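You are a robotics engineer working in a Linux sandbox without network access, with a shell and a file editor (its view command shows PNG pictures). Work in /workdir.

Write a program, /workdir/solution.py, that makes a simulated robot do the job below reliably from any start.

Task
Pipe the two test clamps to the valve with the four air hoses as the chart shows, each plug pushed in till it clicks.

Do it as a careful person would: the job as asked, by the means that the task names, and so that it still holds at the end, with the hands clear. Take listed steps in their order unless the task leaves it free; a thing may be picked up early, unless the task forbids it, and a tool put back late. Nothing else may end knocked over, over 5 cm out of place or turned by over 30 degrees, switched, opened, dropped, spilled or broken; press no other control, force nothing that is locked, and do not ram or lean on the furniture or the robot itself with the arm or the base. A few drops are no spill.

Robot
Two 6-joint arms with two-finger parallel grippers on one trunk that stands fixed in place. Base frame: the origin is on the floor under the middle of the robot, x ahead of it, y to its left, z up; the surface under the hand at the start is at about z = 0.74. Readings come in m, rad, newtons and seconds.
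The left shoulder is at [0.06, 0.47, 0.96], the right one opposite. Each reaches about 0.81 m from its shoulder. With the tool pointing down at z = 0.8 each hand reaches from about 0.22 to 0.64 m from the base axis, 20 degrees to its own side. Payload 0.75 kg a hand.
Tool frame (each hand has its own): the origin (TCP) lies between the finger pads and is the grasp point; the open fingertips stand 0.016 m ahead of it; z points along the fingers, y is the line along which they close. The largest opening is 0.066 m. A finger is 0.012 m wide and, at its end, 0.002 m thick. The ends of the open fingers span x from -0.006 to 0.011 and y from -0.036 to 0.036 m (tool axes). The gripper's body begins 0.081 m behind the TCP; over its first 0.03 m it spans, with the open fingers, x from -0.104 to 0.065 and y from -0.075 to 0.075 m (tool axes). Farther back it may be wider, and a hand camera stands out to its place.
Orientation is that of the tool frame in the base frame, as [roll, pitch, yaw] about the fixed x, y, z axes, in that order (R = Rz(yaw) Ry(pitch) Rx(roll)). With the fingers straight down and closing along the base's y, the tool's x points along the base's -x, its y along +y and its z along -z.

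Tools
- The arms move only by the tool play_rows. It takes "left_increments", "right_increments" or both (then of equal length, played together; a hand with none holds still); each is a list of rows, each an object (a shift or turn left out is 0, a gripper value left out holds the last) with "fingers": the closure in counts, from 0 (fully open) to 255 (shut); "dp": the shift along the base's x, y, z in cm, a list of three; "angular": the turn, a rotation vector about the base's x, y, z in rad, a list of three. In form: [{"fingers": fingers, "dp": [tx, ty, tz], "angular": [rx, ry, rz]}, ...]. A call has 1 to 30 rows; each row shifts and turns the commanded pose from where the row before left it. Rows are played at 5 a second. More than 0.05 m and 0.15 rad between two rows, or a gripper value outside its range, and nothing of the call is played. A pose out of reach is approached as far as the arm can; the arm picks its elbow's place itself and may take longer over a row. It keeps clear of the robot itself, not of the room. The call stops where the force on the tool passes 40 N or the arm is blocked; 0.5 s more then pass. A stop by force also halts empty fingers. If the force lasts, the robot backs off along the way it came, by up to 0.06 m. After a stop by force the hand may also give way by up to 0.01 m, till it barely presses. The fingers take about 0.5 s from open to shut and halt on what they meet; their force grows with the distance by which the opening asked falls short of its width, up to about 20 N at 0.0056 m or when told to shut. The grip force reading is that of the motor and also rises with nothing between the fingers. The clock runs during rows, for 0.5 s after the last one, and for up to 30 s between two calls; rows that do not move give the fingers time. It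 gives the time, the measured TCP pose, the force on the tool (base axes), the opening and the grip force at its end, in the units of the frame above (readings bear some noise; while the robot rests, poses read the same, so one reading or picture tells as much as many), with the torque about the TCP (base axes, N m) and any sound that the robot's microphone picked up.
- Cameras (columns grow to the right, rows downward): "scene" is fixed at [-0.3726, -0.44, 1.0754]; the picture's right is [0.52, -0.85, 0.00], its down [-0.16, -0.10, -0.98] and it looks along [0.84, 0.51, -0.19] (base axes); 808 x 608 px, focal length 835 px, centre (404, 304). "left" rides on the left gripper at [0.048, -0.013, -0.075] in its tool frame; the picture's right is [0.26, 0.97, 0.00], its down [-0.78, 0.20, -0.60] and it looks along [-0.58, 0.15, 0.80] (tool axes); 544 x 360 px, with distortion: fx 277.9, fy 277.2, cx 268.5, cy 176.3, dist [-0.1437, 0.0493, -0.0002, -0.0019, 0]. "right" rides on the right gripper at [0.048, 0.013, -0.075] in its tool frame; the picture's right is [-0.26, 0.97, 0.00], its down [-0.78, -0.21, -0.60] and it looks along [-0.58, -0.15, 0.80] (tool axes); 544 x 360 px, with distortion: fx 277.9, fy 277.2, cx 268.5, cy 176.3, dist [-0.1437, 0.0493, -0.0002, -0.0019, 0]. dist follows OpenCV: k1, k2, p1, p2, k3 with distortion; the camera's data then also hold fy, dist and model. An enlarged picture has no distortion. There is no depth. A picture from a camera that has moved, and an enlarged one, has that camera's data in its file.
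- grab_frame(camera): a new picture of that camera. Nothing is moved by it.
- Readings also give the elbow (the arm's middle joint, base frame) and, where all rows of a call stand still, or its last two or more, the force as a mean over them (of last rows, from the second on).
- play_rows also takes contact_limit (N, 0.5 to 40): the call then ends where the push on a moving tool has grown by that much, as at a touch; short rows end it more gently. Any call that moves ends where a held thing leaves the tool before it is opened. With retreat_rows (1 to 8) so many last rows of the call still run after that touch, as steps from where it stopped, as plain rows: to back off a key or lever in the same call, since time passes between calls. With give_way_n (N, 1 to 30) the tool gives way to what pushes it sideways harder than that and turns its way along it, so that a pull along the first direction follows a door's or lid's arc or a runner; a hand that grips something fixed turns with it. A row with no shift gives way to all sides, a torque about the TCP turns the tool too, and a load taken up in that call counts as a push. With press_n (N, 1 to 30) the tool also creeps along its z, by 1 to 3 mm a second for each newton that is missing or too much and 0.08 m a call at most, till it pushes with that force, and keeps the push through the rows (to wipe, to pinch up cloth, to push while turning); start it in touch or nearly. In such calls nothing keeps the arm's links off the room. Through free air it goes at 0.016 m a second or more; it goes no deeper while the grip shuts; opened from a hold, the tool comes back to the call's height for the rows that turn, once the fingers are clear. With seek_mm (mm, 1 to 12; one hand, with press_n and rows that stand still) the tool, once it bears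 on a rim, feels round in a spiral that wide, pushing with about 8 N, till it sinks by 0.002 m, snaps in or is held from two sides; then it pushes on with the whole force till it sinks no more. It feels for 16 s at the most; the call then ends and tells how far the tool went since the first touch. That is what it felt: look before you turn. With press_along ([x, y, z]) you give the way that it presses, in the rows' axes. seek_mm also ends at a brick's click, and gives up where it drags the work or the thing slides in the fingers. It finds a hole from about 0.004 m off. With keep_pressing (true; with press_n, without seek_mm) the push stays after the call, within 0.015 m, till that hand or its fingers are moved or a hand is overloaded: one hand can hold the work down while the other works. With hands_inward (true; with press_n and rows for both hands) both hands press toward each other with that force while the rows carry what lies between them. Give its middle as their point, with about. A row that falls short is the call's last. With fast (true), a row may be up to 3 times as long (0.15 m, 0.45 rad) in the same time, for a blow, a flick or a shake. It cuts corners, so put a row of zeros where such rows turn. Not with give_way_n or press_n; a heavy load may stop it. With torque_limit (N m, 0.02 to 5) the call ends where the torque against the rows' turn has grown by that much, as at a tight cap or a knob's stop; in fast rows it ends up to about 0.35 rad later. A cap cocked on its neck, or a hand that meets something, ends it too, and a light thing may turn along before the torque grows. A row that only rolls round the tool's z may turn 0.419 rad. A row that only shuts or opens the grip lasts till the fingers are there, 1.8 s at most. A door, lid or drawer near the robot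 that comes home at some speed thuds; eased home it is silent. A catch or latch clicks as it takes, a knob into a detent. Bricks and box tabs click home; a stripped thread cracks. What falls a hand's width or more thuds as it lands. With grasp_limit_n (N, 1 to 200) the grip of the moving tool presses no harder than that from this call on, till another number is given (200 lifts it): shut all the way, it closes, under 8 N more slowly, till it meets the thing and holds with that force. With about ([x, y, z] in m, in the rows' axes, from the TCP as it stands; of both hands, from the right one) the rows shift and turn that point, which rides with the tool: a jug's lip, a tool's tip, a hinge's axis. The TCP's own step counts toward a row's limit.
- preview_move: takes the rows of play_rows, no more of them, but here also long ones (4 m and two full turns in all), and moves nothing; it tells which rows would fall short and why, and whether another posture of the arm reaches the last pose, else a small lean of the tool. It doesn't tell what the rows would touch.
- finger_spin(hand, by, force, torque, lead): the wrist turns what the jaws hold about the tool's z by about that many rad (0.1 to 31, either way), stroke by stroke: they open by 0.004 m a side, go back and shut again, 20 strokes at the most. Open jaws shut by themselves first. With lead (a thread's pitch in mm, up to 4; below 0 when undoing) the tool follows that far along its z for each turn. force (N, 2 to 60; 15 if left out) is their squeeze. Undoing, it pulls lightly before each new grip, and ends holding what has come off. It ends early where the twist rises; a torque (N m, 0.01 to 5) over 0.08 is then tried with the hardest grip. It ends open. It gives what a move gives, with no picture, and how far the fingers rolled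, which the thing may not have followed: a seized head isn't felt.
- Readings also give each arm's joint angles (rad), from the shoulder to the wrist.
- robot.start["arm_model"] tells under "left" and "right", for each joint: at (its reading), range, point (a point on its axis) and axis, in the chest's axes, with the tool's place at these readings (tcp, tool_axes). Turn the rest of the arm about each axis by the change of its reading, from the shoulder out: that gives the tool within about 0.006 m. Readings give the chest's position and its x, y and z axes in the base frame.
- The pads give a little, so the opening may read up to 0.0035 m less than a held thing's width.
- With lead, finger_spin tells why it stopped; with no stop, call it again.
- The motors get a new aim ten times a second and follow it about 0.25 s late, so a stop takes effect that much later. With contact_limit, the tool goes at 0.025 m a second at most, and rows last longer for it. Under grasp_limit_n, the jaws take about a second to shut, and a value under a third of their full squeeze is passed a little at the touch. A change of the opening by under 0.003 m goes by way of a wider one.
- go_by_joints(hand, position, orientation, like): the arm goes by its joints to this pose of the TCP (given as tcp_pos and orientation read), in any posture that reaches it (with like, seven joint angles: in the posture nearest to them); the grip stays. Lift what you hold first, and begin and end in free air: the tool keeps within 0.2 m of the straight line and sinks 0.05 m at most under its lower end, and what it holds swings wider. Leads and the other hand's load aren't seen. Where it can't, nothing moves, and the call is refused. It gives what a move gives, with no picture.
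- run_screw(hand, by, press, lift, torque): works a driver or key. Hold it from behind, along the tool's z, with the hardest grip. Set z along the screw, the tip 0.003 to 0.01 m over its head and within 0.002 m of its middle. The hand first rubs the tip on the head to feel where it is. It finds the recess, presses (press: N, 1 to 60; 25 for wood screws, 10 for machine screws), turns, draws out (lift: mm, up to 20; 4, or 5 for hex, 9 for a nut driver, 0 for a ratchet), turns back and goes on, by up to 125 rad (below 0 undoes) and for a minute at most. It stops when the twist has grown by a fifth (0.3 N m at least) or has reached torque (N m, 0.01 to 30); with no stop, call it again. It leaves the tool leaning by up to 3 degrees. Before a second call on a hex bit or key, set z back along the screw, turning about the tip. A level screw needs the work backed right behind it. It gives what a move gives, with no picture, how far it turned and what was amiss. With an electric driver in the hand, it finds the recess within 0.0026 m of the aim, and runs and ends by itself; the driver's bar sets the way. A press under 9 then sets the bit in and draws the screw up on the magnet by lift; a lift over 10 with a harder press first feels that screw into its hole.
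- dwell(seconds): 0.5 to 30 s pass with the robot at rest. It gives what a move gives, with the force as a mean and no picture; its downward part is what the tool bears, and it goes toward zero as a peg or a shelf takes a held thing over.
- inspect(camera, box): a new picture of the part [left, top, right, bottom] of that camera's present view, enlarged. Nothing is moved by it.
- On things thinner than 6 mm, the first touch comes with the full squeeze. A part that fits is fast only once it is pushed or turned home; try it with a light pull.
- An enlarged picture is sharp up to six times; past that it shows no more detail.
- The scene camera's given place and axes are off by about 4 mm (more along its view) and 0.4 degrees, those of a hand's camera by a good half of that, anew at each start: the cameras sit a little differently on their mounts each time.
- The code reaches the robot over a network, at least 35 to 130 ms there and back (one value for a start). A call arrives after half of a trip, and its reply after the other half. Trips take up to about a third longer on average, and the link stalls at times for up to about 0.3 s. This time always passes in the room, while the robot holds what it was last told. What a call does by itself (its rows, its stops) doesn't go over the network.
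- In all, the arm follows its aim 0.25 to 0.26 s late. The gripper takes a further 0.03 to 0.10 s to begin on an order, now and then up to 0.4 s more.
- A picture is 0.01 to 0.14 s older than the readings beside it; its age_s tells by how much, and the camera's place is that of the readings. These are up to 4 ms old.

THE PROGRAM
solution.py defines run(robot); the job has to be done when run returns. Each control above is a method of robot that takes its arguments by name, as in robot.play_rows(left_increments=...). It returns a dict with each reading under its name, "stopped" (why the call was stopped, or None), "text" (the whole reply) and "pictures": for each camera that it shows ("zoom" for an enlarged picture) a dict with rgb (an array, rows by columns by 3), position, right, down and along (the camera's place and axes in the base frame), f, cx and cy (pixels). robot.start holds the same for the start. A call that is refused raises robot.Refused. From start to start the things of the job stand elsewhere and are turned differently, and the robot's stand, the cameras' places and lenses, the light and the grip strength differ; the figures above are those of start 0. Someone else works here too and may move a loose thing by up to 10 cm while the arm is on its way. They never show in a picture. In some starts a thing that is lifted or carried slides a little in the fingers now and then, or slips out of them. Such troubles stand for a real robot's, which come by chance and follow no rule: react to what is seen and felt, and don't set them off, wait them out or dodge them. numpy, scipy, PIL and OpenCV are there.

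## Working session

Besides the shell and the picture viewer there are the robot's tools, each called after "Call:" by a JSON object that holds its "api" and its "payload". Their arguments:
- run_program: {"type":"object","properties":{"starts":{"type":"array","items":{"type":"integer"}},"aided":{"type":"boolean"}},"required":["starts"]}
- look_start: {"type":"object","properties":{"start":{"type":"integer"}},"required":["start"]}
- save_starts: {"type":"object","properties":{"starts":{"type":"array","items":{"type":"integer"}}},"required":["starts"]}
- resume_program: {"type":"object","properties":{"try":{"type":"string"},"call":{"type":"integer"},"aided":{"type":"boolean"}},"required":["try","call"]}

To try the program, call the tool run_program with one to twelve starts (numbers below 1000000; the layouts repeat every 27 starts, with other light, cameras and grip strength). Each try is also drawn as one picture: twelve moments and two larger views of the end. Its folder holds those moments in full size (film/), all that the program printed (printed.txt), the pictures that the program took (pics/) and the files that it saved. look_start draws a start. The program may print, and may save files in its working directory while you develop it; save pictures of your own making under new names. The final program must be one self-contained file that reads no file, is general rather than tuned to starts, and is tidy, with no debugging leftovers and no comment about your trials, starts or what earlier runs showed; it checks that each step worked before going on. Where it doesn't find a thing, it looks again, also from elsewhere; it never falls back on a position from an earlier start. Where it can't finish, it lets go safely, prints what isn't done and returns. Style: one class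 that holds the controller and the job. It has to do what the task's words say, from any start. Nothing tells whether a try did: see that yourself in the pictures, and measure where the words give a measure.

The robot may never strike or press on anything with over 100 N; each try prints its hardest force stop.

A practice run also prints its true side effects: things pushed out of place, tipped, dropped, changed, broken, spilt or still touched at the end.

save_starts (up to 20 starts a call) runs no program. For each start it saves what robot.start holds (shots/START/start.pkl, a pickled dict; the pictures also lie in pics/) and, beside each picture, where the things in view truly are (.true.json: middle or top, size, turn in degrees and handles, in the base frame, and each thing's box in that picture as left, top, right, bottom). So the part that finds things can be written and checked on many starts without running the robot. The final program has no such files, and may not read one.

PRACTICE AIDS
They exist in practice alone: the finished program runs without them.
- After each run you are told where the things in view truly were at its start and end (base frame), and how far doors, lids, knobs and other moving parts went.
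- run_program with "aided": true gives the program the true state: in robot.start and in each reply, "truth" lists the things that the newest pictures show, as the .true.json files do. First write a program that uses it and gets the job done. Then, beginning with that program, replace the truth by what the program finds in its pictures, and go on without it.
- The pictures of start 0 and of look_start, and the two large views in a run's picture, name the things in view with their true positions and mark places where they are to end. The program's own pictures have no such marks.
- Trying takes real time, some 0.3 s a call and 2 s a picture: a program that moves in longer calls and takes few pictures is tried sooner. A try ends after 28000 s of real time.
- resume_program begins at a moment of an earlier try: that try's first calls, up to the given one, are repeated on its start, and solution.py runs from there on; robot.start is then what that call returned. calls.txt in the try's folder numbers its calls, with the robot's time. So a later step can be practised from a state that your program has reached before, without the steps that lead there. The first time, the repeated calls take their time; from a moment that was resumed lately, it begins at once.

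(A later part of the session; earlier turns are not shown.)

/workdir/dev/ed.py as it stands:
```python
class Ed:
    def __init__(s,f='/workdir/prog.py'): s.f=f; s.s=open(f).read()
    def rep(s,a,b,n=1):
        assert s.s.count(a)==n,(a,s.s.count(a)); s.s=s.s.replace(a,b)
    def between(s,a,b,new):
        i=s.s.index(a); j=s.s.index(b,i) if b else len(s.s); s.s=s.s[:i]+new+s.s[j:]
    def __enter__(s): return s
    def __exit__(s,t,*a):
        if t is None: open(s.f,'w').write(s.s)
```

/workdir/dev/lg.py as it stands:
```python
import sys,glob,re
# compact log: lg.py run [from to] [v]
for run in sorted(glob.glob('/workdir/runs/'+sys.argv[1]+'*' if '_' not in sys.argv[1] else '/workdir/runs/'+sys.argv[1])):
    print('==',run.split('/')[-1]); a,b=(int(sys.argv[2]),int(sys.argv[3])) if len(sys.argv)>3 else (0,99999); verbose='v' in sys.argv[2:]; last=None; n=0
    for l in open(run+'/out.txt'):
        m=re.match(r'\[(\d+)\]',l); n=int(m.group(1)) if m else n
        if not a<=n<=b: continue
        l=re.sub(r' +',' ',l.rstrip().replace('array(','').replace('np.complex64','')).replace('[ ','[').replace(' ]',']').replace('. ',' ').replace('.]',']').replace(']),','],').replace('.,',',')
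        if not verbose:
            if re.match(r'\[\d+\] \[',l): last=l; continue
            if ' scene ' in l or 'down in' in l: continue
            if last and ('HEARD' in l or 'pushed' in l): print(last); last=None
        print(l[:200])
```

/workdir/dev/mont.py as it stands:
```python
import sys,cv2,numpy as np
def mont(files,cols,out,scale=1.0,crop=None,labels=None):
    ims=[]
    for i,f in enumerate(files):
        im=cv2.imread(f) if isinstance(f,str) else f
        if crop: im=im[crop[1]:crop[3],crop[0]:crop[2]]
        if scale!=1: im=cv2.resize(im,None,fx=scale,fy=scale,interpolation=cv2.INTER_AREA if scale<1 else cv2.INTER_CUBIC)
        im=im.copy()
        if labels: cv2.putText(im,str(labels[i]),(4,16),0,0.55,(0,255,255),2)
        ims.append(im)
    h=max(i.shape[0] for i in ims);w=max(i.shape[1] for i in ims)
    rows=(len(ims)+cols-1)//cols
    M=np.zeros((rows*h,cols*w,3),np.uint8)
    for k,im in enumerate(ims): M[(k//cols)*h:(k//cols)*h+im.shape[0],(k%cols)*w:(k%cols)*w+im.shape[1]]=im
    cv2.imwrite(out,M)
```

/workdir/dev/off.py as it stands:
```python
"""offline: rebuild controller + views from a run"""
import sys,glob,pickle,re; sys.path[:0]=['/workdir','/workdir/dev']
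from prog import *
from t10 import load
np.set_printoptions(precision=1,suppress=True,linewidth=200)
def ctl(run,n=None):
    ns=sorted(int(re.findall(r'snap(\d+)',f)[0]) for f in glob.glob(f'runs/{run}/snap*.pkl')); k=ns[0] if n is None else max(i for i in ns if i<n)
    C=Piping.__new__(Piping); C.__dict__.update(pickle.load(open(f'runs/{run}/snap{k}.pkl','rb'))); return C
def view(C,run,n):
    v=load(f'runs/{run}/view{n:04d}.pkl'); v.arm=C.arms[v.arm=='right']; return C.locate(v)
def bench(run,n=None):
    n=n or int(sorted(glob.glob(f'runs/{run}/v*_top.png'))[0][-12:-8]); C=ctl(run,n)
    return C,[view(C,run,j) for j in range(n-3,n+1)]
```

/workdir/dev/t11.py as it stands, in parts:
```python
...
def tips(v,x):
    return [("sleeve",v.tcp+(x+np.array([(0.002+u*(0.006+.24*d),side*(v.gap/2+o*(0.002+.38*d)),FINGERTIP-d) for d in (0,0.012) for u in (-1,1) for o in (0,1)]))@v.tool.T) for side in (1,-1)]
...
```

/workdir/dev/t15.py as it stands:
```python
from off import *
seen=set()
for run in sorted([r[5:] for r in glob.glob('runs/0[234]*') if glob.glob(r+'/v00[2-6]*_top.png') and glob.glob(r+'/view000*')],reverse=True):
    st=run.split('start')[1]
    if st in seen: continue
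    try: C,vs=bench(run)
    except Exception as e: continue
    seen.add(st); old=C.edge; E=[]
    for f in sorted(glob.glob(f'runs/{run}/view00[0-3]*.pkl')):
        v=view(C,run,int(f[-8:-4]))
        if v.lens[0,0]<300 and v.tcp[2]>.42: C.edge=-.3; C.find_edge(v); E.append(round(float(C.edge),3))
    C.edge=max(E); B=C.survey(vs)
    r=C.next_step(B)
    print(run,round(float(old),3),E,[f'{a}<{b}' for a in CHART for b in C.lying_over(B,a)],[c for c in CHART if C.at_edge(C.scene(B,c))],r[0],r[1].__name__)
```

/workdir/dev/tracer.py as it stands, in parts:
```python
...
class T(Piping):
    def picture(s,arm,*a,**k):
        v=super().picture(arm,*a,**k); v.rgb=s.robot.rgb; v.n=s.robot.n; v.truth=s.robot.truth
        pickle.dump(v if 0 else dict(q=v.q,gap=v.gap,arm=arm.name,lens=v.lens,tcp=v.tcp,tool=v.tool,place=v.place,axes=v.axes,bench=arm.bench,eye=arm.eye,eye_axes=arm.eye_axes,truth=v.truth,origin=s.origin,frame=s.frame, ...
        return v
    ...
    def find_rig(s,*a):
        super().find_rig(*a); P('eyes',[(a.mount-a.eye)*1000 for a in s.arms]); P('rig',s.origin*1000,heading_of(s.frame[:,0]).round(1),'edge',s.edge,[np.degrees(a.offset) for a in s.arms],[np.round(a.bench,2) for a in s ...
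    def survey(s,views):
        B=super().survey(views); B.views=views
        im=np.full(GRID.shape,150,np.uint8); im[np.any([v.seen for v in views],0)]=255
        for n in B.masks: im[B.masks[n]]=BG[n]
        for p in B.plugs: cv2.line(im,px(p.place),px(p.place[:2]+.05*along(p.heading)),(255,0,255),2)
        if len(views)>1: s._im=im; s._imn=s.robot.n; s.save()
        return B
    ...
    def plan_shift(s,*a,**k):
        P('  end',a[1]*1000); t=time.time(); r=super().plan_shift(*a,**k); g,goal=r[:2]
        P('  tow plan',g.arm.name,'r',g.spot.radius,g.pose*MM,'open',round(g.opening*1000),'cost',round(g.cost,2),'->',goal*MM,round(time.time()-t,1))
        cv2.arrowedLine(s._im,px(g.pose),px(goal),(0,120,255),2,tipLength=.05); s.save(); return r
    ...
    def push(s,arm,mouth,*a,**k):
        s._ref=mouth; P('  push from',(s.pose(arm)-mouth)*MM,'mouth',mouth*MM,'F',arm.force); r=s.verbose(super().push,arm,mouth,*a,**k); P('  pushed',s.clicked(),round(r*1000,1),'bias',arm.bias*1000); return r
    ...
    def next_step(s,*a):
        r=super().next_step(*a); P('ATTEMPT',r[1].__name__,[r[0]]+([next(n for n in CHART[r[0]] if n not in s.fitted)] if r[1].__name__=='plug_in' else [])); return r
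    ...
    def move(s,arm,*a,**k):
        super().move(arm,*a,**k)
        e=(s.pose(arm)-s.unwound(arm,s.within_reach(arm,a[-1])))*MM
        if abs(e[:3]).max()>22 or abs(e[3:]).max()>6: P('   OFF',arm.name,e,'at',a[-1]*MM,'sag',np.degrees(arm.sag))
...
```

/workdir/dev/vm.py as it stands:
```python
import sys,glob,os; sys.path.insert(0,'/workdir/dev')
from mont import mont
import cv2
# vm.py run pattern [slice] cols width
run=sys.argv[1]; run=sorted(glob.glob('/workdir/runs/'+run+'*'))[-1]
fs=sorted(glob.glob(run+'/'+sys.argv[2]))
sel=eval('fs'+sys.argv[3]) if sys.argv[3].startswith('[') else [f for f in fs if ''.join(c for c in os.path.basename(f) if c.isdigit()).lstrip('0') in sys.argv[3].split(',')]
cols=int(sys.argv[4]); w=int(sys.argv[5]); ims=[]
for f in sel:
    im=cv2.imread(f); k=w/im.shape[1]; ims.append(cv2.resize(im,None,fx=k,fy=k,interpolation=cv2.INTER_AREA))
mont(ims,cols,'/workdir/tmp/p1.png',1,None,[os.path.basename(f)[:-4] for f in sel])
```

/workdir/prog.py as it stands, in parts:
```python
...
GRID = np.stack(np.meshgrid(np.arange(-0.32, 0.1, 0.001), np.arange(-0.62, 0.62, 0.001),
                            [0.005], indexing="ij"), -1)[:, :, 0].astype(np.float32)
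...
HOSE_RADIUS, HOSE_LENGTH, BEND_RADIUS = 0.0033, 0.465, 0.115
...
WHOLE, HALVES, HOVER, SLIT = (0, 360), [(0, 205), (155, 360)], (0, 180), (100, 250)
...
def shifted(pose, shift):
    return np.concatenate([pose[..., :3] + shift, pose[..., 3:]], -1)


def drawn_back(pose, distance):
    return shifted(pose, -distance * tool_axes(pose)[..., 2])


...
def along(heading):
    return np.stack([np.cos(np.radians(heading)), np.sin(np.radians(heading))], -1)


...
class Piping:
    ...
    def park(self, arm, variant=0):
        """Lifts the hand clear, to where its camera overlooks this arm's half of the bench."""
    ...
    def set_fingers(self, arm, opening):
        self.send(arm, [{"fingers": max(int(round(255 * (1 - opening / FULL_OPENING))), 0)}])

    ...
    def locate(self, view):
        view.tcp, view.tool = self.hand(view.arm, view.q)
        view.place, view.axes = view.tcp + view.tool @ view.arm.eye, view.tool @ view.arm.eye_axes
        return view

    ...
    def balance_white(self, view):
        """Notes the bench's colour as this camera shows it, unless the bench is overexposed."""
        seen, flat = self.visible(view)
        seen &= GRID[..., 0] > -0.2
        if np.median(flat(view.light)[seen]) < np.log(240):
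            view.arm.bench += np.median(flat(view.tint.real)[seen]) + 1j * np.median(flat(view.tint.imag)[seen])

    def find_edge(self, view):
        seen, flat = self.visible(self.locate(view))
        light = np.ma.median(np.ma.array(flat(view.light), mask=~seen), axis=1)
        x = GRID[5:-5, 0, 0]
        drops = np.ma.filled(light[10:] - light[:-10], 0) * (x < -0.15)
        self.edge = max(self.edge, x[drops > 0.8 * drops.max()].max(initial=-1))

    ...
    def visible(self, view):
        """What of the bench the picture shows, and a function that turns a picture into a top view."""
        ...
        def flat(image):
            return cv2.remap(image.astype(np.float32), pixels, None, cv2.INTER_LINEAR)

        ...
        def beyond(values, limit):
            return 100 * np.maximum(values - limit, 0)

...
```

View /workdir/tmp/p1.png

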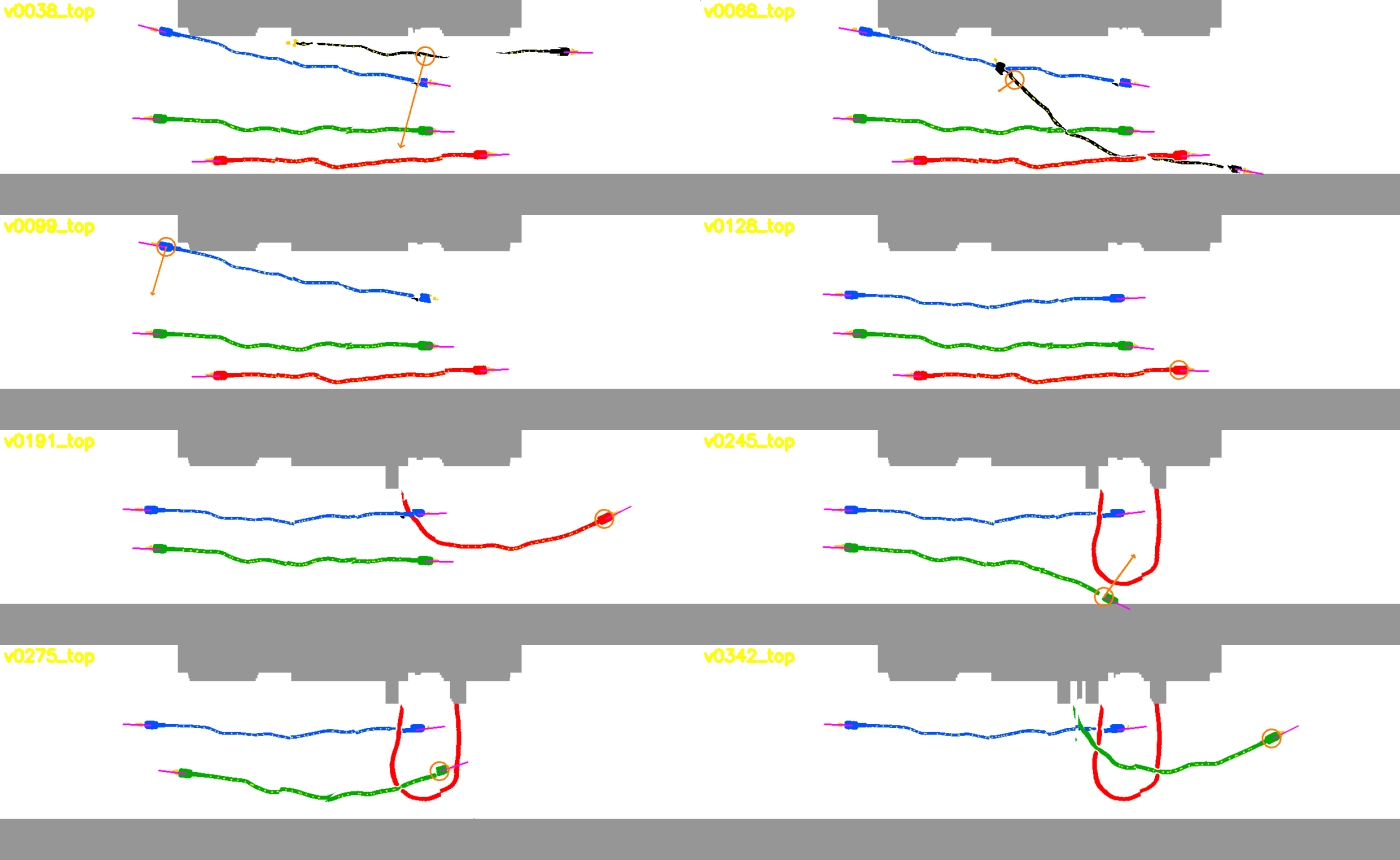

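```bash
cd /workdir && python3 dev/lg.py 050_start17 34 99 | cut -c1-260; ls runs/050_start17/film | head -20; ls runs/050_start17 | grep -v view | head -20
```

```text
== 050_start17
[34] eyes [[4.3, 0.7, 0.1], [0.8, 0.2, 1.3])]
[34] rig [534.4 13.1 739.6] 0.4 edge -0.248 [[-0.2, -0.1, 0.1, 0.1, -0.5, -2.4], [-0.2, -0.3, 0.3, 1.5, -1.6, -0.4])] [(0.09-0.18j), (0.07-0.19j)]
[34] ROUND t 64 fitted 0
[38] ATTEMPT shift ['black']
[38] end [-15.6 113.6 3.3]
[38] tow plan right r 0.0033 [-38.4 -134 17.2 78.1 0 -10] open 16 cost 1.44 -> [-200 -90 21.2 65 0 0] 1.1
[38] take right 0.0033 [-38.4 -134 17.2 78.1 0 -10] cost 1.44
[43] close [-39.7 -137.9 17.2 80.7 0 -10] open 16 cost 1.44
[56] taken err [-0.1 0.6 1.3 0.1 0.1 -0.2] gap 5.0 grip 32.9
[58] let go right [-202 -93.1 23 64.9 0 -0.1] gap 5.0
[61] ROUND t 96 fitted 0
[68] under green {'black'}
[68] ATTEMPT shift ['black']
[68] end [-45.5 89.3 3.3]
[68] tow plan left r 0.0033 [-80.8 62.8 16 -139.9 0 0] open 16 cost 1.0 -> [-100 90 20 -115 0 0] 4.5
[68] take left 0.0033 [-80.8 62.8 16 -139.9 0 0] cost 1.0
[73] close [-92.6 46 16 226.9 0 0] open 16 cost 1.0
[75] close [-90.7 48.7 16 225.6 0 0] open 16 cost 1.0
[87] taken err [1.2 -3.3 4.3 -360.1 -0 0.8] gap 4.3 grip 33.2
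[89] let go left [-101.3 90.8 23.1 -115.4 0.4 0.1] gap 4.3
[92] ROUND t 143 fitted 0
[93] HEARD heard: thud, thud, thud
[99] ATTEMPT shift ['blue']
[99] end [4 324 7.5]
[99] tow plan left r 0.0075 [4.3 326 16 80 0 0] open 25 cost 0.0 -> [-80 350 20 90 0 0] 1.4
[99] take left 0.0075 [4.3 326 16 80 0 0] cost 0.0
00_0s.png
01_32s.png
02_72s.png
03_96s.png
04_132s.png
05_169s.png
06_239s.png
07_295s.png
08_377s.png
09_448s.png
10_593s.png
11_679s.png
calls.txt
film
film.png
out.txt
pics
printed.txt
snap122.pkl
snap184.pkl
snap239.pkl
snap268.pkl
snap335.pkl
snap34.pkl
snap389.pkl
snap453.pkl
snap507.pkl
snap513.pkl
snap519.pkl
snap536.pkl
snap543.pkl
snap61.pkl
```

```bash
cd /workdir && grep -h "rig \[" runs/050*/out.txt | cut -c1-70; python3 dev/lg.py 050_start15 215 290 v | cut -c1-200 | grep -v "down in"; python3 dev/vm.py 050_start14 'v*look.jpg' '[0:6]' 3 450
```

```text
[34] rig [433.3   2.8 739.6] -1.0 edge -0.248 [array([ 0.1,  0.2, -0.6
[34] rig [476.5  11.3 739.5] 0.3 edge -0.199 [array([-0.2, -0.2,  0.6,
[34] rig [433.2  60.6 740.1] 0.1 edge -0.23 [array([ 1.4,  0.2, -0.3, 
[34] rig [534.4  13.1 739.6] 0.4 edge -0.248 [array([-0.2, -0.1,  0.1,
[34] rig [484.   55.6 739.6] -0.5 edge -0.21 [array([-0.4,  0.2, -0.2,
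[34] rig [440.8 -37.6 738.8] 0.6 edge -0.247 [array([-1.2, -0.3,  0.5,
== 050_start15
[215] scene black 4 [([-36, 158], 80, 1.97), ([-176, -286], -116, 1.85)] 46 | true [(-36, 163, 8, 81), (-183, -288, 8, -118)]
[215] scene blue 4 [([-67, 277], 84, 2.38)] 62 | true [(-68, 280, 8, 85), (-52, -194, 8, -88)]
[215] scene green 4 [([-215, 155], 100, 2.5), ([-71, -283], -44, 2.22)] 62 | true [(-69, -284, 9, 135), (-216, 159, 8, -79)]
[215] under black {'red'}
[215] under blue {'black', 'red'}
[215] ATTEMPT plug_in ['black', 'B1']
[215] take left 0.0075 [-38.1 155.3 18.6 80 25 -8] cost 0.28
[219] scene black 1 [([-33, 167], 80, 2.33)] 2 | true [(-36, 163, 8, 81), (-183, -288, 8, -118)]
[219] close [-38 157.3 19.6 80.5 25 -15] open 25 cost 1.0
[232] taken err [2.3 -2.4 3.9 0 -0.3 -0.4] gap 13.5 grip 32.0
[240] shot laid [('blue', -113, 283, 8, 102), ('blue', -52, -189, 8, -86), ('black', -71, 24, 42, 1), ('black', -19, 417, 8, 63), ('green', -216, 159, 8, -79), ('green', -71, -284, 8, 136), ('red', -1
[242] tail fine
[247] held [5.6 -0.2 13.6 27 -1.4] port [0.6 24.4 41.1] pose [-61.2 24.4 52.1 -0.1 25.2 0] gap 13.3 share 0.58
[250] held [5.4 -0.3 13.9 28.4 -0.8] port [1.3 24.4 40.9] pose [-48.2 25.8 57.4 0.4 26.9 0.3] gap 13.3 share 0.51
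[253] push from [-3.6 0.8 -0.1 -0.1 0 0.1] mouth [-32.6 24.6 56.7 0 28.4 0] F [-3.1 5.4 2]
[254] [-2.9 -0.4 0 -0.1 0.1 -0] F [-4.4 4.1 1.5] gap 13.3 tip [0.3 3 -2 6]
[255] [0 0.1 -0.1 0.1 0.1 -0.2] F [-5.3 4.9 2.3] gap 13.3 tip [3.4 2.5 -2 5]
[256] [0.9 0.2 -0.4 0.2 0 -0.2] F [-8.1 6.3 2.3] gap 13.3 tip [4.3 3 -2 6]
[257] [1.9 0 -0.2 -0.1 -0 -0.2] F [-10 4 2.2] gap 13.3 tip [5.3 3 -2 6]
[258] [4.2 0.5 -0.1 -0.4 0.1 -0.1] F [-13.2 4.7 1.4] gap 13.3 tip [7.4 3.5 -2 5]
[259] [4.5 0.3 -0.7 -0 -0.2 -0.2] F [-16.7 9.4 3.2] gap 13.3 tip [7.3 3 -2 6]
[260] [4.7 0.1 -1 -0 -0.3 -0.2] F [-20.5 8.5 3.3] gap 13.3 tip [7.3 3.5 -3 7]
[261] [5.1 -0.1 -1.3 0.3 -0.3 -0.3] F [-20.1 3.5 2.8] gap 13.3 tip [8.2 4 -3 8]
[262] [5.6 -0.3 -1.2 0.5 -0.2 -0.6] F [-22.1 1 1.9] gap 13.3 tip [8.2 4 -3 8]
[263] [6 -0.2 -1.2 0.3 -0.1 -0.4] F [-26.2 3.2 2.4] gap 13.3 tip [9.2 4 -3 8]
[264] [6.9 -0.2 -1.4 -0.1 -0.2 -0.2] F [-31.4 10 2.5] gap 13.5 tip [9.2 4 -3 8]
[265] [6.7 -0.3 -1.3 0.2 -0 -0.5] F [-1.4 -0.8 4] gap 13.3 tip [9.1 4.5 -3 9]
[265] pushed False 6.9 bias [0 -0.5 1]
[265] BEHIND
[270] push from [8.3 -1.5 0.4 -0 -0.1 -0.3] mouth [-49.2 24.6 56.7 0 28.4 0] F [-4.8 4.2 3.3]
[271] [8.9 -2.3 1 -0.1 0 -0.1] F [-7.6 7.1 4.9] gap 0.0 tip None
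[272] [9.1 -2.4 0.9 -0.1 0 -0.1] F [-6.3 2.9 3.9] gap 0.0 tip None
[273] [10 -2.4 1 -0.1 0.2 -0.1] F [-7.5 1.8 4.8] gap 0.0 tip None
[274] [10.4 -2.4 1.1 -0.1 0.1 -0.2] F [-14.4 4.7 5.6] gap 0.0 tip None
[275] [13.1 -2.6 2.4 -0.3 0.2 -0.1] F [-13.4 4.2 5.1] gap 0.0 tip None
[276] [17.3 -2.3 4.6 -0.1 0.5 -0.5] F [-13.2 3.8 6.3] gap 0.0 tip None
[277] [29.8 2.3 7.3 0.7 0.9 -0.5] F [-6.7 3.9 4.4] gap 0.0 tip None
[278] [30.5 3.2 7.6 0.9 1 -0.4] F [-1.2 3.6 0.1] gap 0.0 tip None
[278] pushed False 29.8 bias [0 -0.5 1]
[278] RECOVER RuntimeError('the black plug does not click into B1')
[278] let go left [-18.7 27.8 64.3 0.9 29.4 -0.4] gap 0.0
[281] ROUND t 406 fitted 2
[288] scene black 4 [([-19, 409], 64, 2.39), ([-23, 11], -4, 1.83)] 55 | true [(-20, 413, 8, 62), (-18, 24, 39, 3)]
[288] scene blue 4 [([-110, 280], 104, 2.44)] 60 | true [(-113, 283, 8, 103), (-52, -189, 8, -86)]
[288] scene green 4 [([-72, -282], -44, 2.39), ([-216, 152], 96, 1.84)] 55 | true [(-71, -284, 8, 136), (-216, 159, 8, -79)]
[288] under blue {'black', 'red'}
[288] ATTEMPT plug_in ['black', 'B1']
[288] take left 0.0075 [-20 407 17 64 25 0] cost 0.0
```

View /workdir/tmp/p1.png

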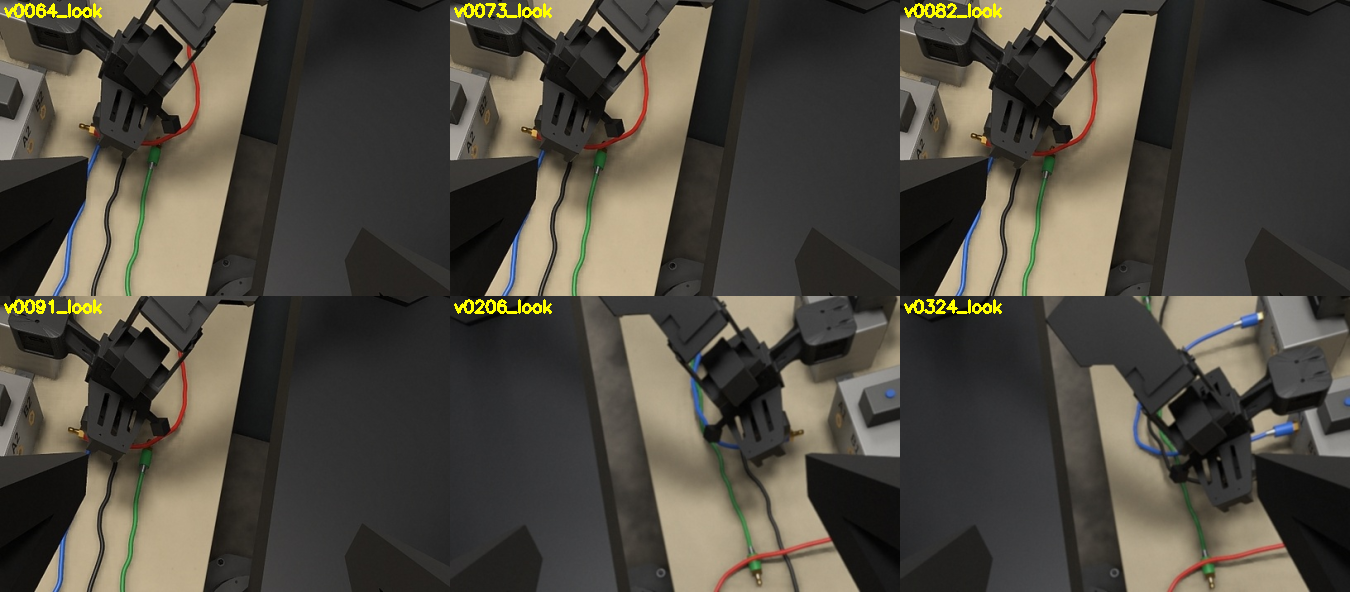

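```bash
cd /workdir && cat > dev/t17.py <<'EOF'
from off import *
from mont import mont
ims=[]
for run in sys.argv[1:]:
    C=ctl(run)
    for f in sorted(glob.glob(f'runs/{run}/view00[0-3]*.pkl')):
        v=view(C,run,int(f[-8:-4]))
        if v.lens[0,0]<300 and v.tcp[2]>.42:
            C.edge=-.3; seen,flat=C.visible(v); light=np.ma.median(np.ma.array(flat(v.light),mask=~seen),axis=1)
            C.find_edge(v); print(run,f[-8:],round(C.edge,3),np.round(np.ma.filled(light[20:160:8],0),2).tolist(),seen.sum(1)[20:160:20]); ims.append(np.ascontiguousarray(v.rgb[...,::-1]))
mont(ims,3,'tmp/p1.png',0.8)
EOF
python3 dev/t17.py 050_start14 050_start15 050_start18; cp tmp/p1.png tmp/p2.png; python3 dev/vm.py 050_start15 'v02[45]*fit.jpg' '[:]' 2 700
```

```text
050_start14 0006.pkl -0.25 [0.0, 3.869999885559082, 3.9100000858306885, 3.9600000381469727, 4.059999942779541, 4.119999885559082, 4.480000019073486, 4.929999828338623, 4.929999828338623, 4.920000076293945, 4.900000095367432, 4.900000095367432, 4.820000171661377, 4.900000095367432, 4.929999828338623, 4.940000057220459, 4.960000038146973, 4.929999828338623] [  0 633 747 751 750 748 746]
050_start14 0023.pkl -0.252 [0.0, 3.759999990463257, 3.75, 3.819999933242798, 3.9000000953674316, 4.0, 4.940000057220459, 5.090000152587891, 5.090000152587891, 5.079999923706055, 5.090000152587891, 5.059999942779541, 4.909999847412109, 5.050000190734863, 5.050000190734863, 5.03000020980835, 4.989999771118164, 5.0] [  0 681 746 750 747 746 744]
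050_start15 0006.pkl -0.251 [0.0, 3.799999952316284, 3.809999942779541, 3.8499999046325684, 3.9000000953674316, 3.9000000953674316, 4.710000038146973, 4.880000114440918, 4.920000076293945, 4.989999771118164, 5.019999980926514, 5.03000020980835, 4.96999979019165, 5.0, 5.03000020980835, 5.070000171661377, 5.099999904632568, 5.099999904632568] [  0 343 418 489 557 623 721]
050_start15 0023.pkl -0.249 [0.0, 4.159999847412109, 3.869999885559082, 3.880000114440918, 3.880000114440918, 3.7899999618530273, 4.340000152587891, 4.78000020980835, 4.860000133514404, 4.980000019073486, 5.050000190734863, 5.079999923706055, 5.019999980926514, 5.050000190734863, 5.050000190734863, 5.039999961853027, 5.03000020980835, 5.03000020980835] [  0 456 522 572 665 662 659]
050_start18 0006.pkl -0.248 [0.0, 4.480000019073486, 4.480000019073486, 4.590000152587891, 4.53000020980835, 4.559999942779541, 4.78000020980835, 5.25, 5.260000228881836, 5.25, 5.260000228881836, 5.269999980926514, 5.260000228881836, 5.260000228881836, 5.260000228881836, 5.25, 5.260000228881836, 5.269999980926514] [  0 659 791 809 824 833 837]
050_start18 0023.pkl -0.251 [0.0, 4.190000057220459, 4.239999771118164, 4.269999980926514, 4.349999904632568, 4.380000114440918, 5.090000152587891, 5.28000020980835, 5.28000020980835, 5.28000020980835, 5.289999961853027, 5.300000190734863, 5.309999942779541, 5.309999942779541, 5.320000171661377, 5.320000171661377, 5.320000171661377, 5.309999942779541] [  0 558 685 689 687 687 685]
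```

View /workdir/tmp/p2.png

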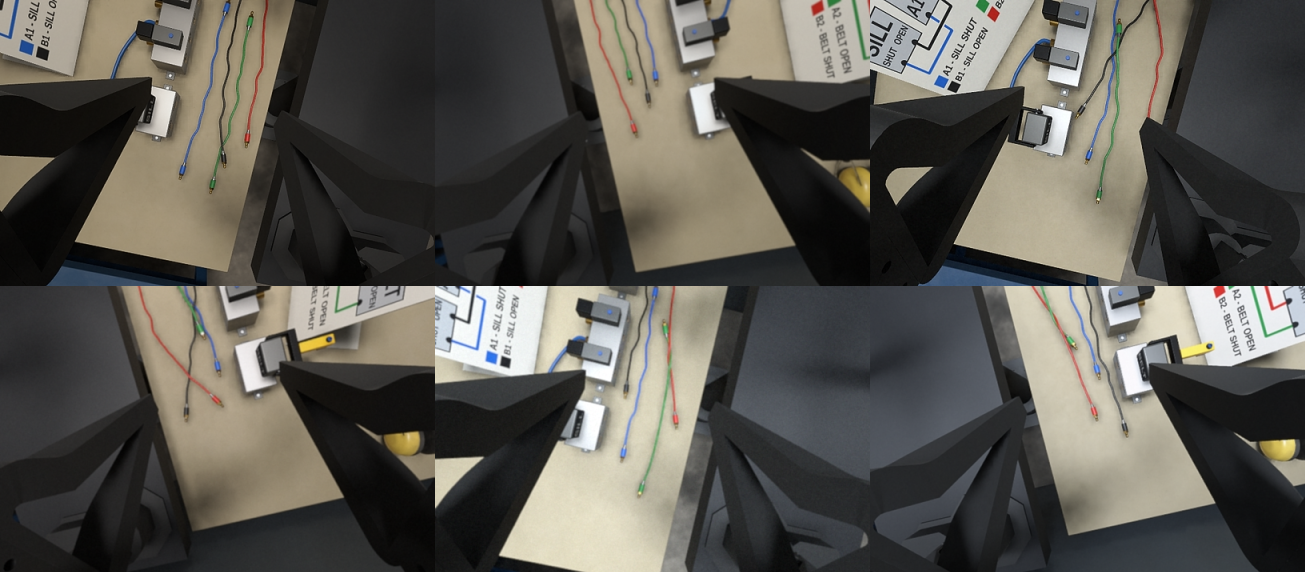

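View /workdir/tmp/p1.png

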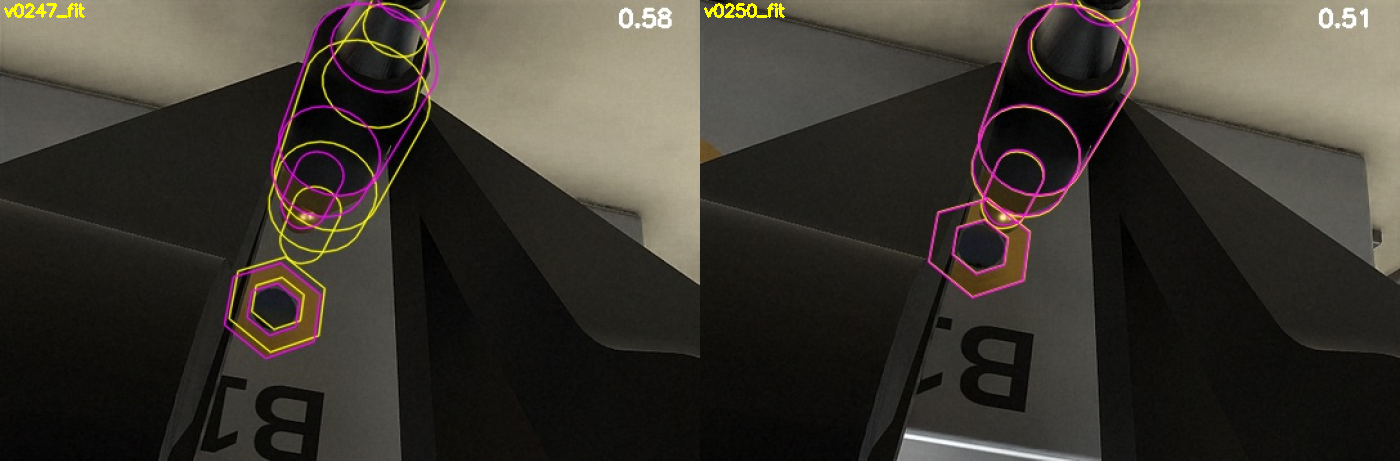

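```bash
cd /workdir && cat > dev/t18.py <<'EOF'
import sys,glob,re,numpy as np
np.set_printoptions(precision=1,suppress=True,linewidth=200)
def nums(s): return np.array([float(x) for x in re.findall(r'-?\d+\.?\d*',s)])
for run in sorted(glob.glob('/workdir/runs/'+sys.argv[1]+'*')):
    print(run[-11:]); tips=[]
    for l in open(run+'/out.txt'):
        b=l.split(']',1)[-1]
        if 'ATTEMPT' in l: name=b.split('[')[-1].strip()[:-1].replace("'",'')
        if ' close [' in l: roll=nums(b)[5]
        if 'taken err' in l: err=nums(b)[:3]
        if ' held ' in l: held=nums(b)
        if 'push from' in l: tips=[]; fs=[]; m=nums(b)
        if ' tip [' in l and 'gap' in l: n=nums(b); tips.append(np.r_[n[0],n[-4:]]); fs.append(n[6])
        if 'pushed' in l and tips:
            t=np.array(tips); i=np.argmin(abs(t[:,1]+0.5))
            print('  %-18s'%name,'roll',roll,'dz',err[2],'held',held[:5],'port',held[5:8]-[0,round(held[6]/5)*5,40],'dx %.1f'%(t[i,1]-t[i,0]),'tip',t[i,2:],'F',min(fs),len(t),'' if 'True' in l else 'FAIL')
EOF
python3 dev/t18.py 050
```

```text
050_start13
  red, B2            roll 0.0 dz 4.0 held [ 1.   0.2 11.  24.   0.5] port [2.6 1.1 1.2] dx -0.2 tip [-1. -1.  0.] F -19.6 15 
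  red, BELT SHUT     roll 0.0 dz 5.2 held [ 3.6  0.2 11.6 22.   0.2] port [3.8 0.8 1.3] dx -1.0 tip [0. 0. 0.] F -22.7 15 
  blue, A1           roll 0.0 dz 5.9 held [ 2.1  0.2 13.3 22.  -0.8] port [ 1.3 -0.6  1. ] dx -0.7 tip [2. 0. 0.] F -17.9 14 
  blue, SILL SHUT    roll 0.0 dz 5.3 held [ 3.4 -0.1 11.8 22.6 -1.4] port [ 1.9 -0.3  1.3] dx -1.1 tip [ 1. -1.  0.] F -20.6 14 
  green, A2          roll -15.0 dz 3.6 held [ 1.4  0.1 12.6 23.7  1.3] port [2.5 1.1 1.1] dx 1.5 tip [-1. -3.  0.] F -19.3 12 
  green, BELT OPEN   roll 0.0 dz 4.2 held [ 0.8 -0.  12.2 22.4 -0.2] port [4.1 0.7 1.9] dx -1.3 tip [0. 2. 0.] F -19.7 16 
  black, B1          roll 0.0 dz 4.6 held [ 2.7 -0.2 11.  25.9  1. ] port [ 2.4 -0.2  0.3] dx 0.7 tip [-1.  1.  0.] F -17.4 14 
  black, SILL OPEN   roll 0.0 dz 5.5 held [ 3.8 -0.3 12.1 25.2  0.5] port [ 3.  -0.3  1.5] dx 1.1 tip [-0.5  0.  -1. ] F -19.0 15 
050_start14
  red, B2            roll 0.0 dz 5.2 held [ 4.6  0.7 11.9 18.8 -0.2] port [-0.2  1.   0.3] dx 3.6 tip [ 1. -3.  0.] F -22.4 13 
  red, BELT SHUT     roll 0.0 dz 3.8 held [ 3.2  0.1 11.3 20.9  0.1] port [0.  0.7 0.1] dx 0.2 tip [ 0.  1. -2.] F -19.7 14 
  blue, A1           roll 0.0 dz 2.9 held [ 0.1  0.2 12.7 22.2 -0.4] port [-0.   0.7  0.8] dx -2.6 tip [0. 1. 0.] F -18.6 15 
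  blue, SILL SHUT    roll 0.0 dz 3.7 held [ 3.   0.  12.8 22.9 -0.7] port [0.5 0.9 0.2] dx -1.6 tip [0.5 1.  1. ] F -21.6 17 
  black, B1          roll 0.0 dz 6.9 held [ 4.3 -0.4 12.  30.4 -1.2] port [0.4 0.7 0.7] dx 2.6 tip [-0.5 -2.  -1. ] F -24.6 12 
  black, SILL OPEN   roll 0.0 dz 3.3 held [ 3.4 -0.4 11.2 25.4  0.2] port [0.8 1.  0.4] dx -0.1 tip [-0.  0.  0.] F -17.2 14 
  green, A2          roll 0.0 dz 2.6 held [ 3.1  0.3 11.1 18.2  0.8] port [-0.7  1.   0.8] dx 0.0 tip [0. 1. 0.] F -22.4 18 
  green, BELT OPEN   roll 0.0 dz 5.3 held [ 4.8  0.3 11.9 19.2  0.1] port [-0.2  0.8  0.1] dx 1.3 tip [-0.5  1.  -1. ] F -21.1 13 
050_start15
  red, B2            roll 0.0 dz 1.5 held [ 2.6  0.  11.  22.9  0.8] port [ 0.3 -0.8  0.2] dx -1.9 tip [-1.  1.  0.] F -21.5 18 
  red, BELT SHUT     roll 0.0 dz 0.8 held [ 1.2  0.  11.6 22.4 -0.1] port [ 1.7 -0.8 -0.7] dx -0.2 tip [ 0.  0. -2.] F -21.8 12 
  black, B1          roll -15.0 dz 3.9 held [ 5.4 -0.3 13.9 28.4 -0.8] port [ 1.3 -0.6  0.9] dx 3.2 tip [ 3. -2.  6.] F -31.4 12 FAIL
  black, B1          roll 0.0 dz 4.1 held [ 4.6 -0.  12.  24.3  0. ] port [ 0.6 -0.4  1.1] dx 0.3 tip [-4.5  0.  -7. ] F -20.9 16 
  black, SILL OPEN   roll 0.0 dz 3.8 held [ 5.1  0.1 12.5 26.1 -1. ] port [ 2.2 -0.4  0.9] dx -1.4 tip [-1.  0.  0.] F -18.0 13 
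  blue, A1           roll 0.0 dz 4.7 held [ 4.1  0.2 12.7 22.8 -0.5] port [ 1.1 -0.7  0.9] dx 0.0 tip [ 0. -2.  0.] F -21.3 14 
  blue, SILL SHUT    roll 0.0 dz 3.1 held [ 3.4  0.1 12.4 22.2 -1.3] port [ 2.6 -0.1  0.5] dx -1.6 tip [0. 1. 0.] F -22.8 13 
  green, A2          roll 0.0 dz 1.5 held [ 2.7  0.3 10.1 13.8 -0.2] port [ 1.  -0.9  0.1] dx -55.9 tip [   0.    0. -180.] F -17.7 14 
  green, BELT OPEN   roll 0.0 dz 2.5 held [ 3.1  0.2 12.1 22.1 -0. ] port [ 1.1 -0.7 -0.8] dx -57.8 tip [  0.5   0.  179. ] F -20.9 12 
050_start17
  red, B2            roll 0.0 dz 2.4 held [ 1.   0.2 10.7 23.   1.1] port [ 0.9 -0.3 -0.3] dx 0.5 tip [-1. -1.  0.] F -18.8 14 
  red, BELT SHUT     roll 0.0 dz 3.8 held [ 1.5  0.1 11.9 22.3  0.7] port [-0.  -1.   0.9] dx -0.7 tip [-1.  0.  0.] F -24.7 16 
  green, A2          roll 0.0 dz 3.5 held [ 1.2 -0.1 12.1 26.   0.9] port [ 0.7 -0.4  0. ] dx -2.0 tip [0.5 1.  1. ] F -24.0 18 
  green, BELT OPEN   roll 0.0 dz 3.1 held [ 0.9 -0.  11.7 22.3  0.8] port [ 0.5 -0.8  0.6] dx -0.5 tip [-1.5  0.  -1. ] F -17.5 15 
  blue, A1           roll 0.0 dz 2.7 held [ 1.9  0.3 11.7 23.  -0.2] port [ 1.7 -0.3  0.2] dx -1.2 tip [0. 1. 0.] F -20.1 16 
  blue, SILL SHUT    roll 0.0 dz 4.2 held [ 2.4  0.2 11.6 23.8 -1.1] port [ 2.5 -0.3  0.3] dx 0.7 tip [1. 0. 0.] F -21.4 15 
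050_start18
  black, B1          roll 0.0 dz 0.9 held [ 2.6 -0.1 10.5 27.8  0.1] port [ 1.1  1.3 -1.3] dx 0.2 tip [0. 0. 0.] F -17.7 15 
  black, SILL OPEN   roll 0.0 dz 1.8 held [ 2.8 -0.1 10.8 27.6 -0.1] port [ 0.5  1.6 -0.3] dx -1.5 tip [0. 0. 0.] F -19.7 15 
  blue, A1           roll 0.0 dz 3.6 held [ 2.4  0.3 13.1 21.7 -0.7] port [ 0.2  1.2 -1. ] dx -1.4 tip [2. 0. 0.] F -20.8 14 
  blue, SILL SHUT    roll 0.0 dz 4.3 held [ 3.5  0.2 13.5 21.9 -0.4] port [ 0.6  1.7 -0.5] dx 0.1 tip [0.5 0.  1. ] F -18.2 15 
  red, B2            roll 0.0 dz 3.5 held [ 1.8  0.2 11.5 21.6  0.7] port [0.1 0.4 0.4] dx 0.2 tip [-0.  0.  2.] F -20.1 16 
  red, BELT SHUT     roll 0.0 dz 2.7 held [ 1.5  0.  11.8 22.6  0.6] port [ 0.3  0.1 -0.2] dx 0.5 tip [-3.5  0.  -5. ] F -21.4 15 
  green, A2          roll 0.0 dz 4.9 held [ 2.1  0.2 12.5 22.5  0.7] port [0.6 0.3 0.3] dx 0.7 tip [ 0. -1.  0.] F -21.3 15 
  green, BELT OPEN   roll 0.0 dz 3.4 held [ 2.6 -0.  12.1 22.4  0.5] port [-0.3 -0.1 -0.4] dx -0.8 tip [-1.  0.  0.] F -19.0 18 
/050_start5
  blue, A1           roll 0.0 dz 5.6 held [ 2.5  0.1 12.8 15.6 -0.5] port [ 0.2 -0.8  0.5] dx -0.9 tip [-1.  1.  0.] F -18.3 16 
  blue, SILL SHUT    roll 0.0 dz 2.6 held [ 2.8  0.1 11.  21.5 -1.2] port [ 0.6 -0.1  0.6] dx -0.7 tip [1.5 1.  1. ] F -20.9 15 
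  black, B1          roll 0.0 dz 4.6 held [ 3.8 -0.2 11.  26.2  0.3] port [ 1.2 -0.7  0. ] dx 1.2 tip [ 0.5 -1.  -1. ] F -24.4 16 
  black, SILL OPEN   roll 0.0 dz 5.1 held [ 3.6 -0.2 11.3 26.9 -0.3] port [0.7 0.2 0.5] dx 1.4 tip [0. 0. 0.] F -20.0 14 
  green, A2          roll 0.0 dz 4.3 held [ 2.4  0.1 11.3 19.6  0.5] port [ 1.3 -0.1  1.9] dx -0.9 tip [2. 0. 0.] F -18.8 14 
  green, BELT OPEN   roll 0.0 dz 7.0 held [ 4.   0.1 12.3 20.   0.5] port [-0.2 -0.9  1.5] dx 0.2 tip [-1.5 -1.  -3. ] F -16.8 8 FAIL
  green, BELT OPEN   roll 0.0 dz 7.0 held [ 4.2  0.1 12.  16.   0.9] port [-1.2 -0.8  1.7] dx -1.0 tip [-2.  1. -2.] F -23.2 16 
  red, B2            roll 0.0 dz 6.5 held [ 4.9  0.1 11.4 13.8  0.3] port [ 0.5 -0.1  2.3] dx -57.9 tip [  -0.    0. -180.] F -20.3 14 
  red, BELT SHUT     roll 0.0 dz 6.5 held [ 3.5  0.1 12.4 22.1  0.8] port [-0.5 -0.3  1.7] dx -58.1 tip [  -0.5    0.  -179. ] F -19.8 15 
```

```bash
cd /workdir/dev && cat > e8.py <<'EOF'
from ed import Ed
with Ed() as e:
    e.between('    def find_edge(self, view):','    def find_rig','''    def find_edge(self, view):
        """The x of the bench's front edge, where the picture turns dark."""
        seen, flat = self.visible(self.locate(view))
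        light = np.ma.median(np.ma.array(flat(view.light), mask=~seen), axis=1)
        x = GRID[5:-5, 0, 0]
        drops = np.ma.filled(light[10:] - light[:-10], 0) * (x < -0.15)
        return x[drops >= 0.8 * drops.max()].max()

''')
    e.rep('''    def find_rig(self, variant):
        for arm in self.arms:
''','''    def find_rig(self, variant):
        from_above = []
        for arm in self.arms:
''')
    e.rep('''            from_above = self.picture(arm, WHOLE)
            self.balance_white(from_above)
''','''            from_above.append(self.picture(arm, WHOLE))
            self.balance_white(from_above[-1])
''')
    e.rep('''            self.find_edge(from_above)
            self.park(arm)
''','''            self.park(arm)
        self.edge = np.mean([self.find_edge(view) for view in from_above])
''')
    e.rep('''        for distance in (0.036, 0.026, 0.018, 0.012, 0.008, 0.005, 0.002, -0.001, -0.004, -0.007):
            sag, force = arm.sag, arm.force[2]
            self.move(arm, drawn_back(pose, distance))
            if distance < 0.015 and arm.force[2] > force + 6:
''','''        forces = []
        for distance in (0.036, 0.026, 0.018, 0.012, 0.008, 0.005, 0.002, -0.001, -0.004, -0.007):
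            sag = arm.sag
            self.move(arm, drawn_back(pose, distance))
            forces.append(arm.force[2])
            if distance < 0.015 and forces[-1] > np.median(forces[1:4]) + 7:
''')
    e.rep('''        behind = shifted(mouth, [layout[0] - 0.022, 0, 0])
''','''        behind = shifted(mouth, [layout[0] - 0.022, 0, -0.004])
''')
    e.rep('''        self.set_fingers(arm, 0)
        self.push(arm, behind)
''','''        self.set_fingers(arm, 0)
        if arm.gap > 0.003:
            self.push(arm, behind)
''')
    e.rep('''                cost += beyond(-way @ along(forwards), 0) / 8
''','''                rear = places - min(HOSE_LENGTH - trail, 0.12 + trail) * along(headings)
                cost += beyond(-way @ along(forwards), 0) / 8 + beyond(-rear[:, 0], -nearest)
''')
EOF
python3 e8.py; cd ..; sed -i 's/C.edge=-.3; C.find_edge(v); E.append(round(float(C.edge),3))/C.edge=-.3; E.append(round(float(C.find_edge(v)),3))/; s#runs/0\[234\]\*#runs/0[2-9]*#' dev/t15.py
cat > dev/t19.py <<'EOF'
from off import *
from mont import mont
BG={'blue':(255,80,0),'black':(0,0,0),'green':(0,170,0),'red':(0,0,255),'brass':(0,200,255)}
def px(p): return (int((p[1]-GRID[0,0,1])*1000),int((p[0]-GRID[0,0,0])*1000))
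ims=[]
for a in sys.argv[1:]:
    run,_,n=a.partition(':'); C,vs=bench(run,int(n) if n else None); C.edge=-.25; B=C.survey(vs); r=C.next_step(B)
    im=np.full(GRID.shape,150,np.uint8); im[np.any([v.seen for v in vs],0)]=255
    for k in B.masks: im[B.masks[k]]=BG[k]
    if r[1].__name__=='shift':
        g,goal=C.plan_shift(*r[2:]); print(a,r[0],'end',r[3]*1000,g.arm.name,g.pose*[1e3,1e3,1e3,1,1,1],round(g.cost,1),'->',goal*[1e3,1e3,1e3,1,1,1])
        cv2.arrowedLine(im,px(g.pose),px(goal),(0,120,255),2,tipLength=.05)
    else: g=r[2]; print(a,r[0],'plug_in',g.pose*[1e3,1e3,1e3,1,1,1],round(g.cost,1))
    cv2.circle(im,px(g.pose),16,(0,120,255),2); im=im[::-1,::-1][40:360,100:1140].copy(); cv2.putText(im,a,(5,25),0,.8,(0,255,255),2); ims.append(im)
mont(ims,2,'tmp/p1.png',.68)
EOF
python3 dev/t19.py 050_start17 050_start17:68 048_start17 048_start11 030_start4 030_start8 050_start18 050_start18:66 050_start13 050_start5
```

```text
050_start17 black end [-15.6 113.6   3.3] left [-41.7 -61.8  18.8 268.9  25.   20. ] 3.4 -> [-80.  150.   22.8 -90.   25.    0. ]
050_start17:68 black end [-48.   87.4   3.3] left [ -80.8   62.8   16.  -139.9    0.     0. ] 1.0 -> [-100.   90.   20. -115.    0.    0.]
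048_start17 black end [-16.4  85.7   3.3] right [ -34.2 -116.2   17.1  270.   -20.     0. ] 1.5 -> [-100.    10.    21.1  -90.   -20.     0. ]
048_start11 black end [-36.  154.    7.5] left [-40.3 155.8  19.2  92.    0.  -20. ] 1.8 -> [-100.   170.    23.2   65.     0.     0. ]
030_start4 black end [-24.  127.    7.5] left [-29.2  98.4  18.8  90.2 -20.  -20. ] 3.3 -> [-80.  310.   22.8  90.  -20.    0. ]
030_start8 black end [-107.    68.     7.5] left [-116.2   35.4   16.    94.2    0.     0. ] 1.0 -> [-120.  330.   20.   90.    0.    0.]
050_start18 black end [-31.  100.    7.5] left [-35.5 101.5  19.2  96.    0.  -20. ] 1.8 -> [-100.    90.    23.2   65.     0.     0. ]
050_start18:66 blue end [-64.8 282.4   3.3] left [-64.2 254.4  16.   91.2   0.    0. ] 1.0 -> [-100.  290.   20.   90.    0.    0.]
050_start13 blue end [ -9.  330.    7.5] left [ -8.7 332.   16.   80.    0.    0. ] 0.0 -> [-80. 370.  20.  90.   0.   0.]
050_start5 blue end [-172.   291.     7.5] left [-171.   289.3   16.   300.     0.     0. ] 0.0 -> [-80. 430.  20. -90.   0.   0.]
```

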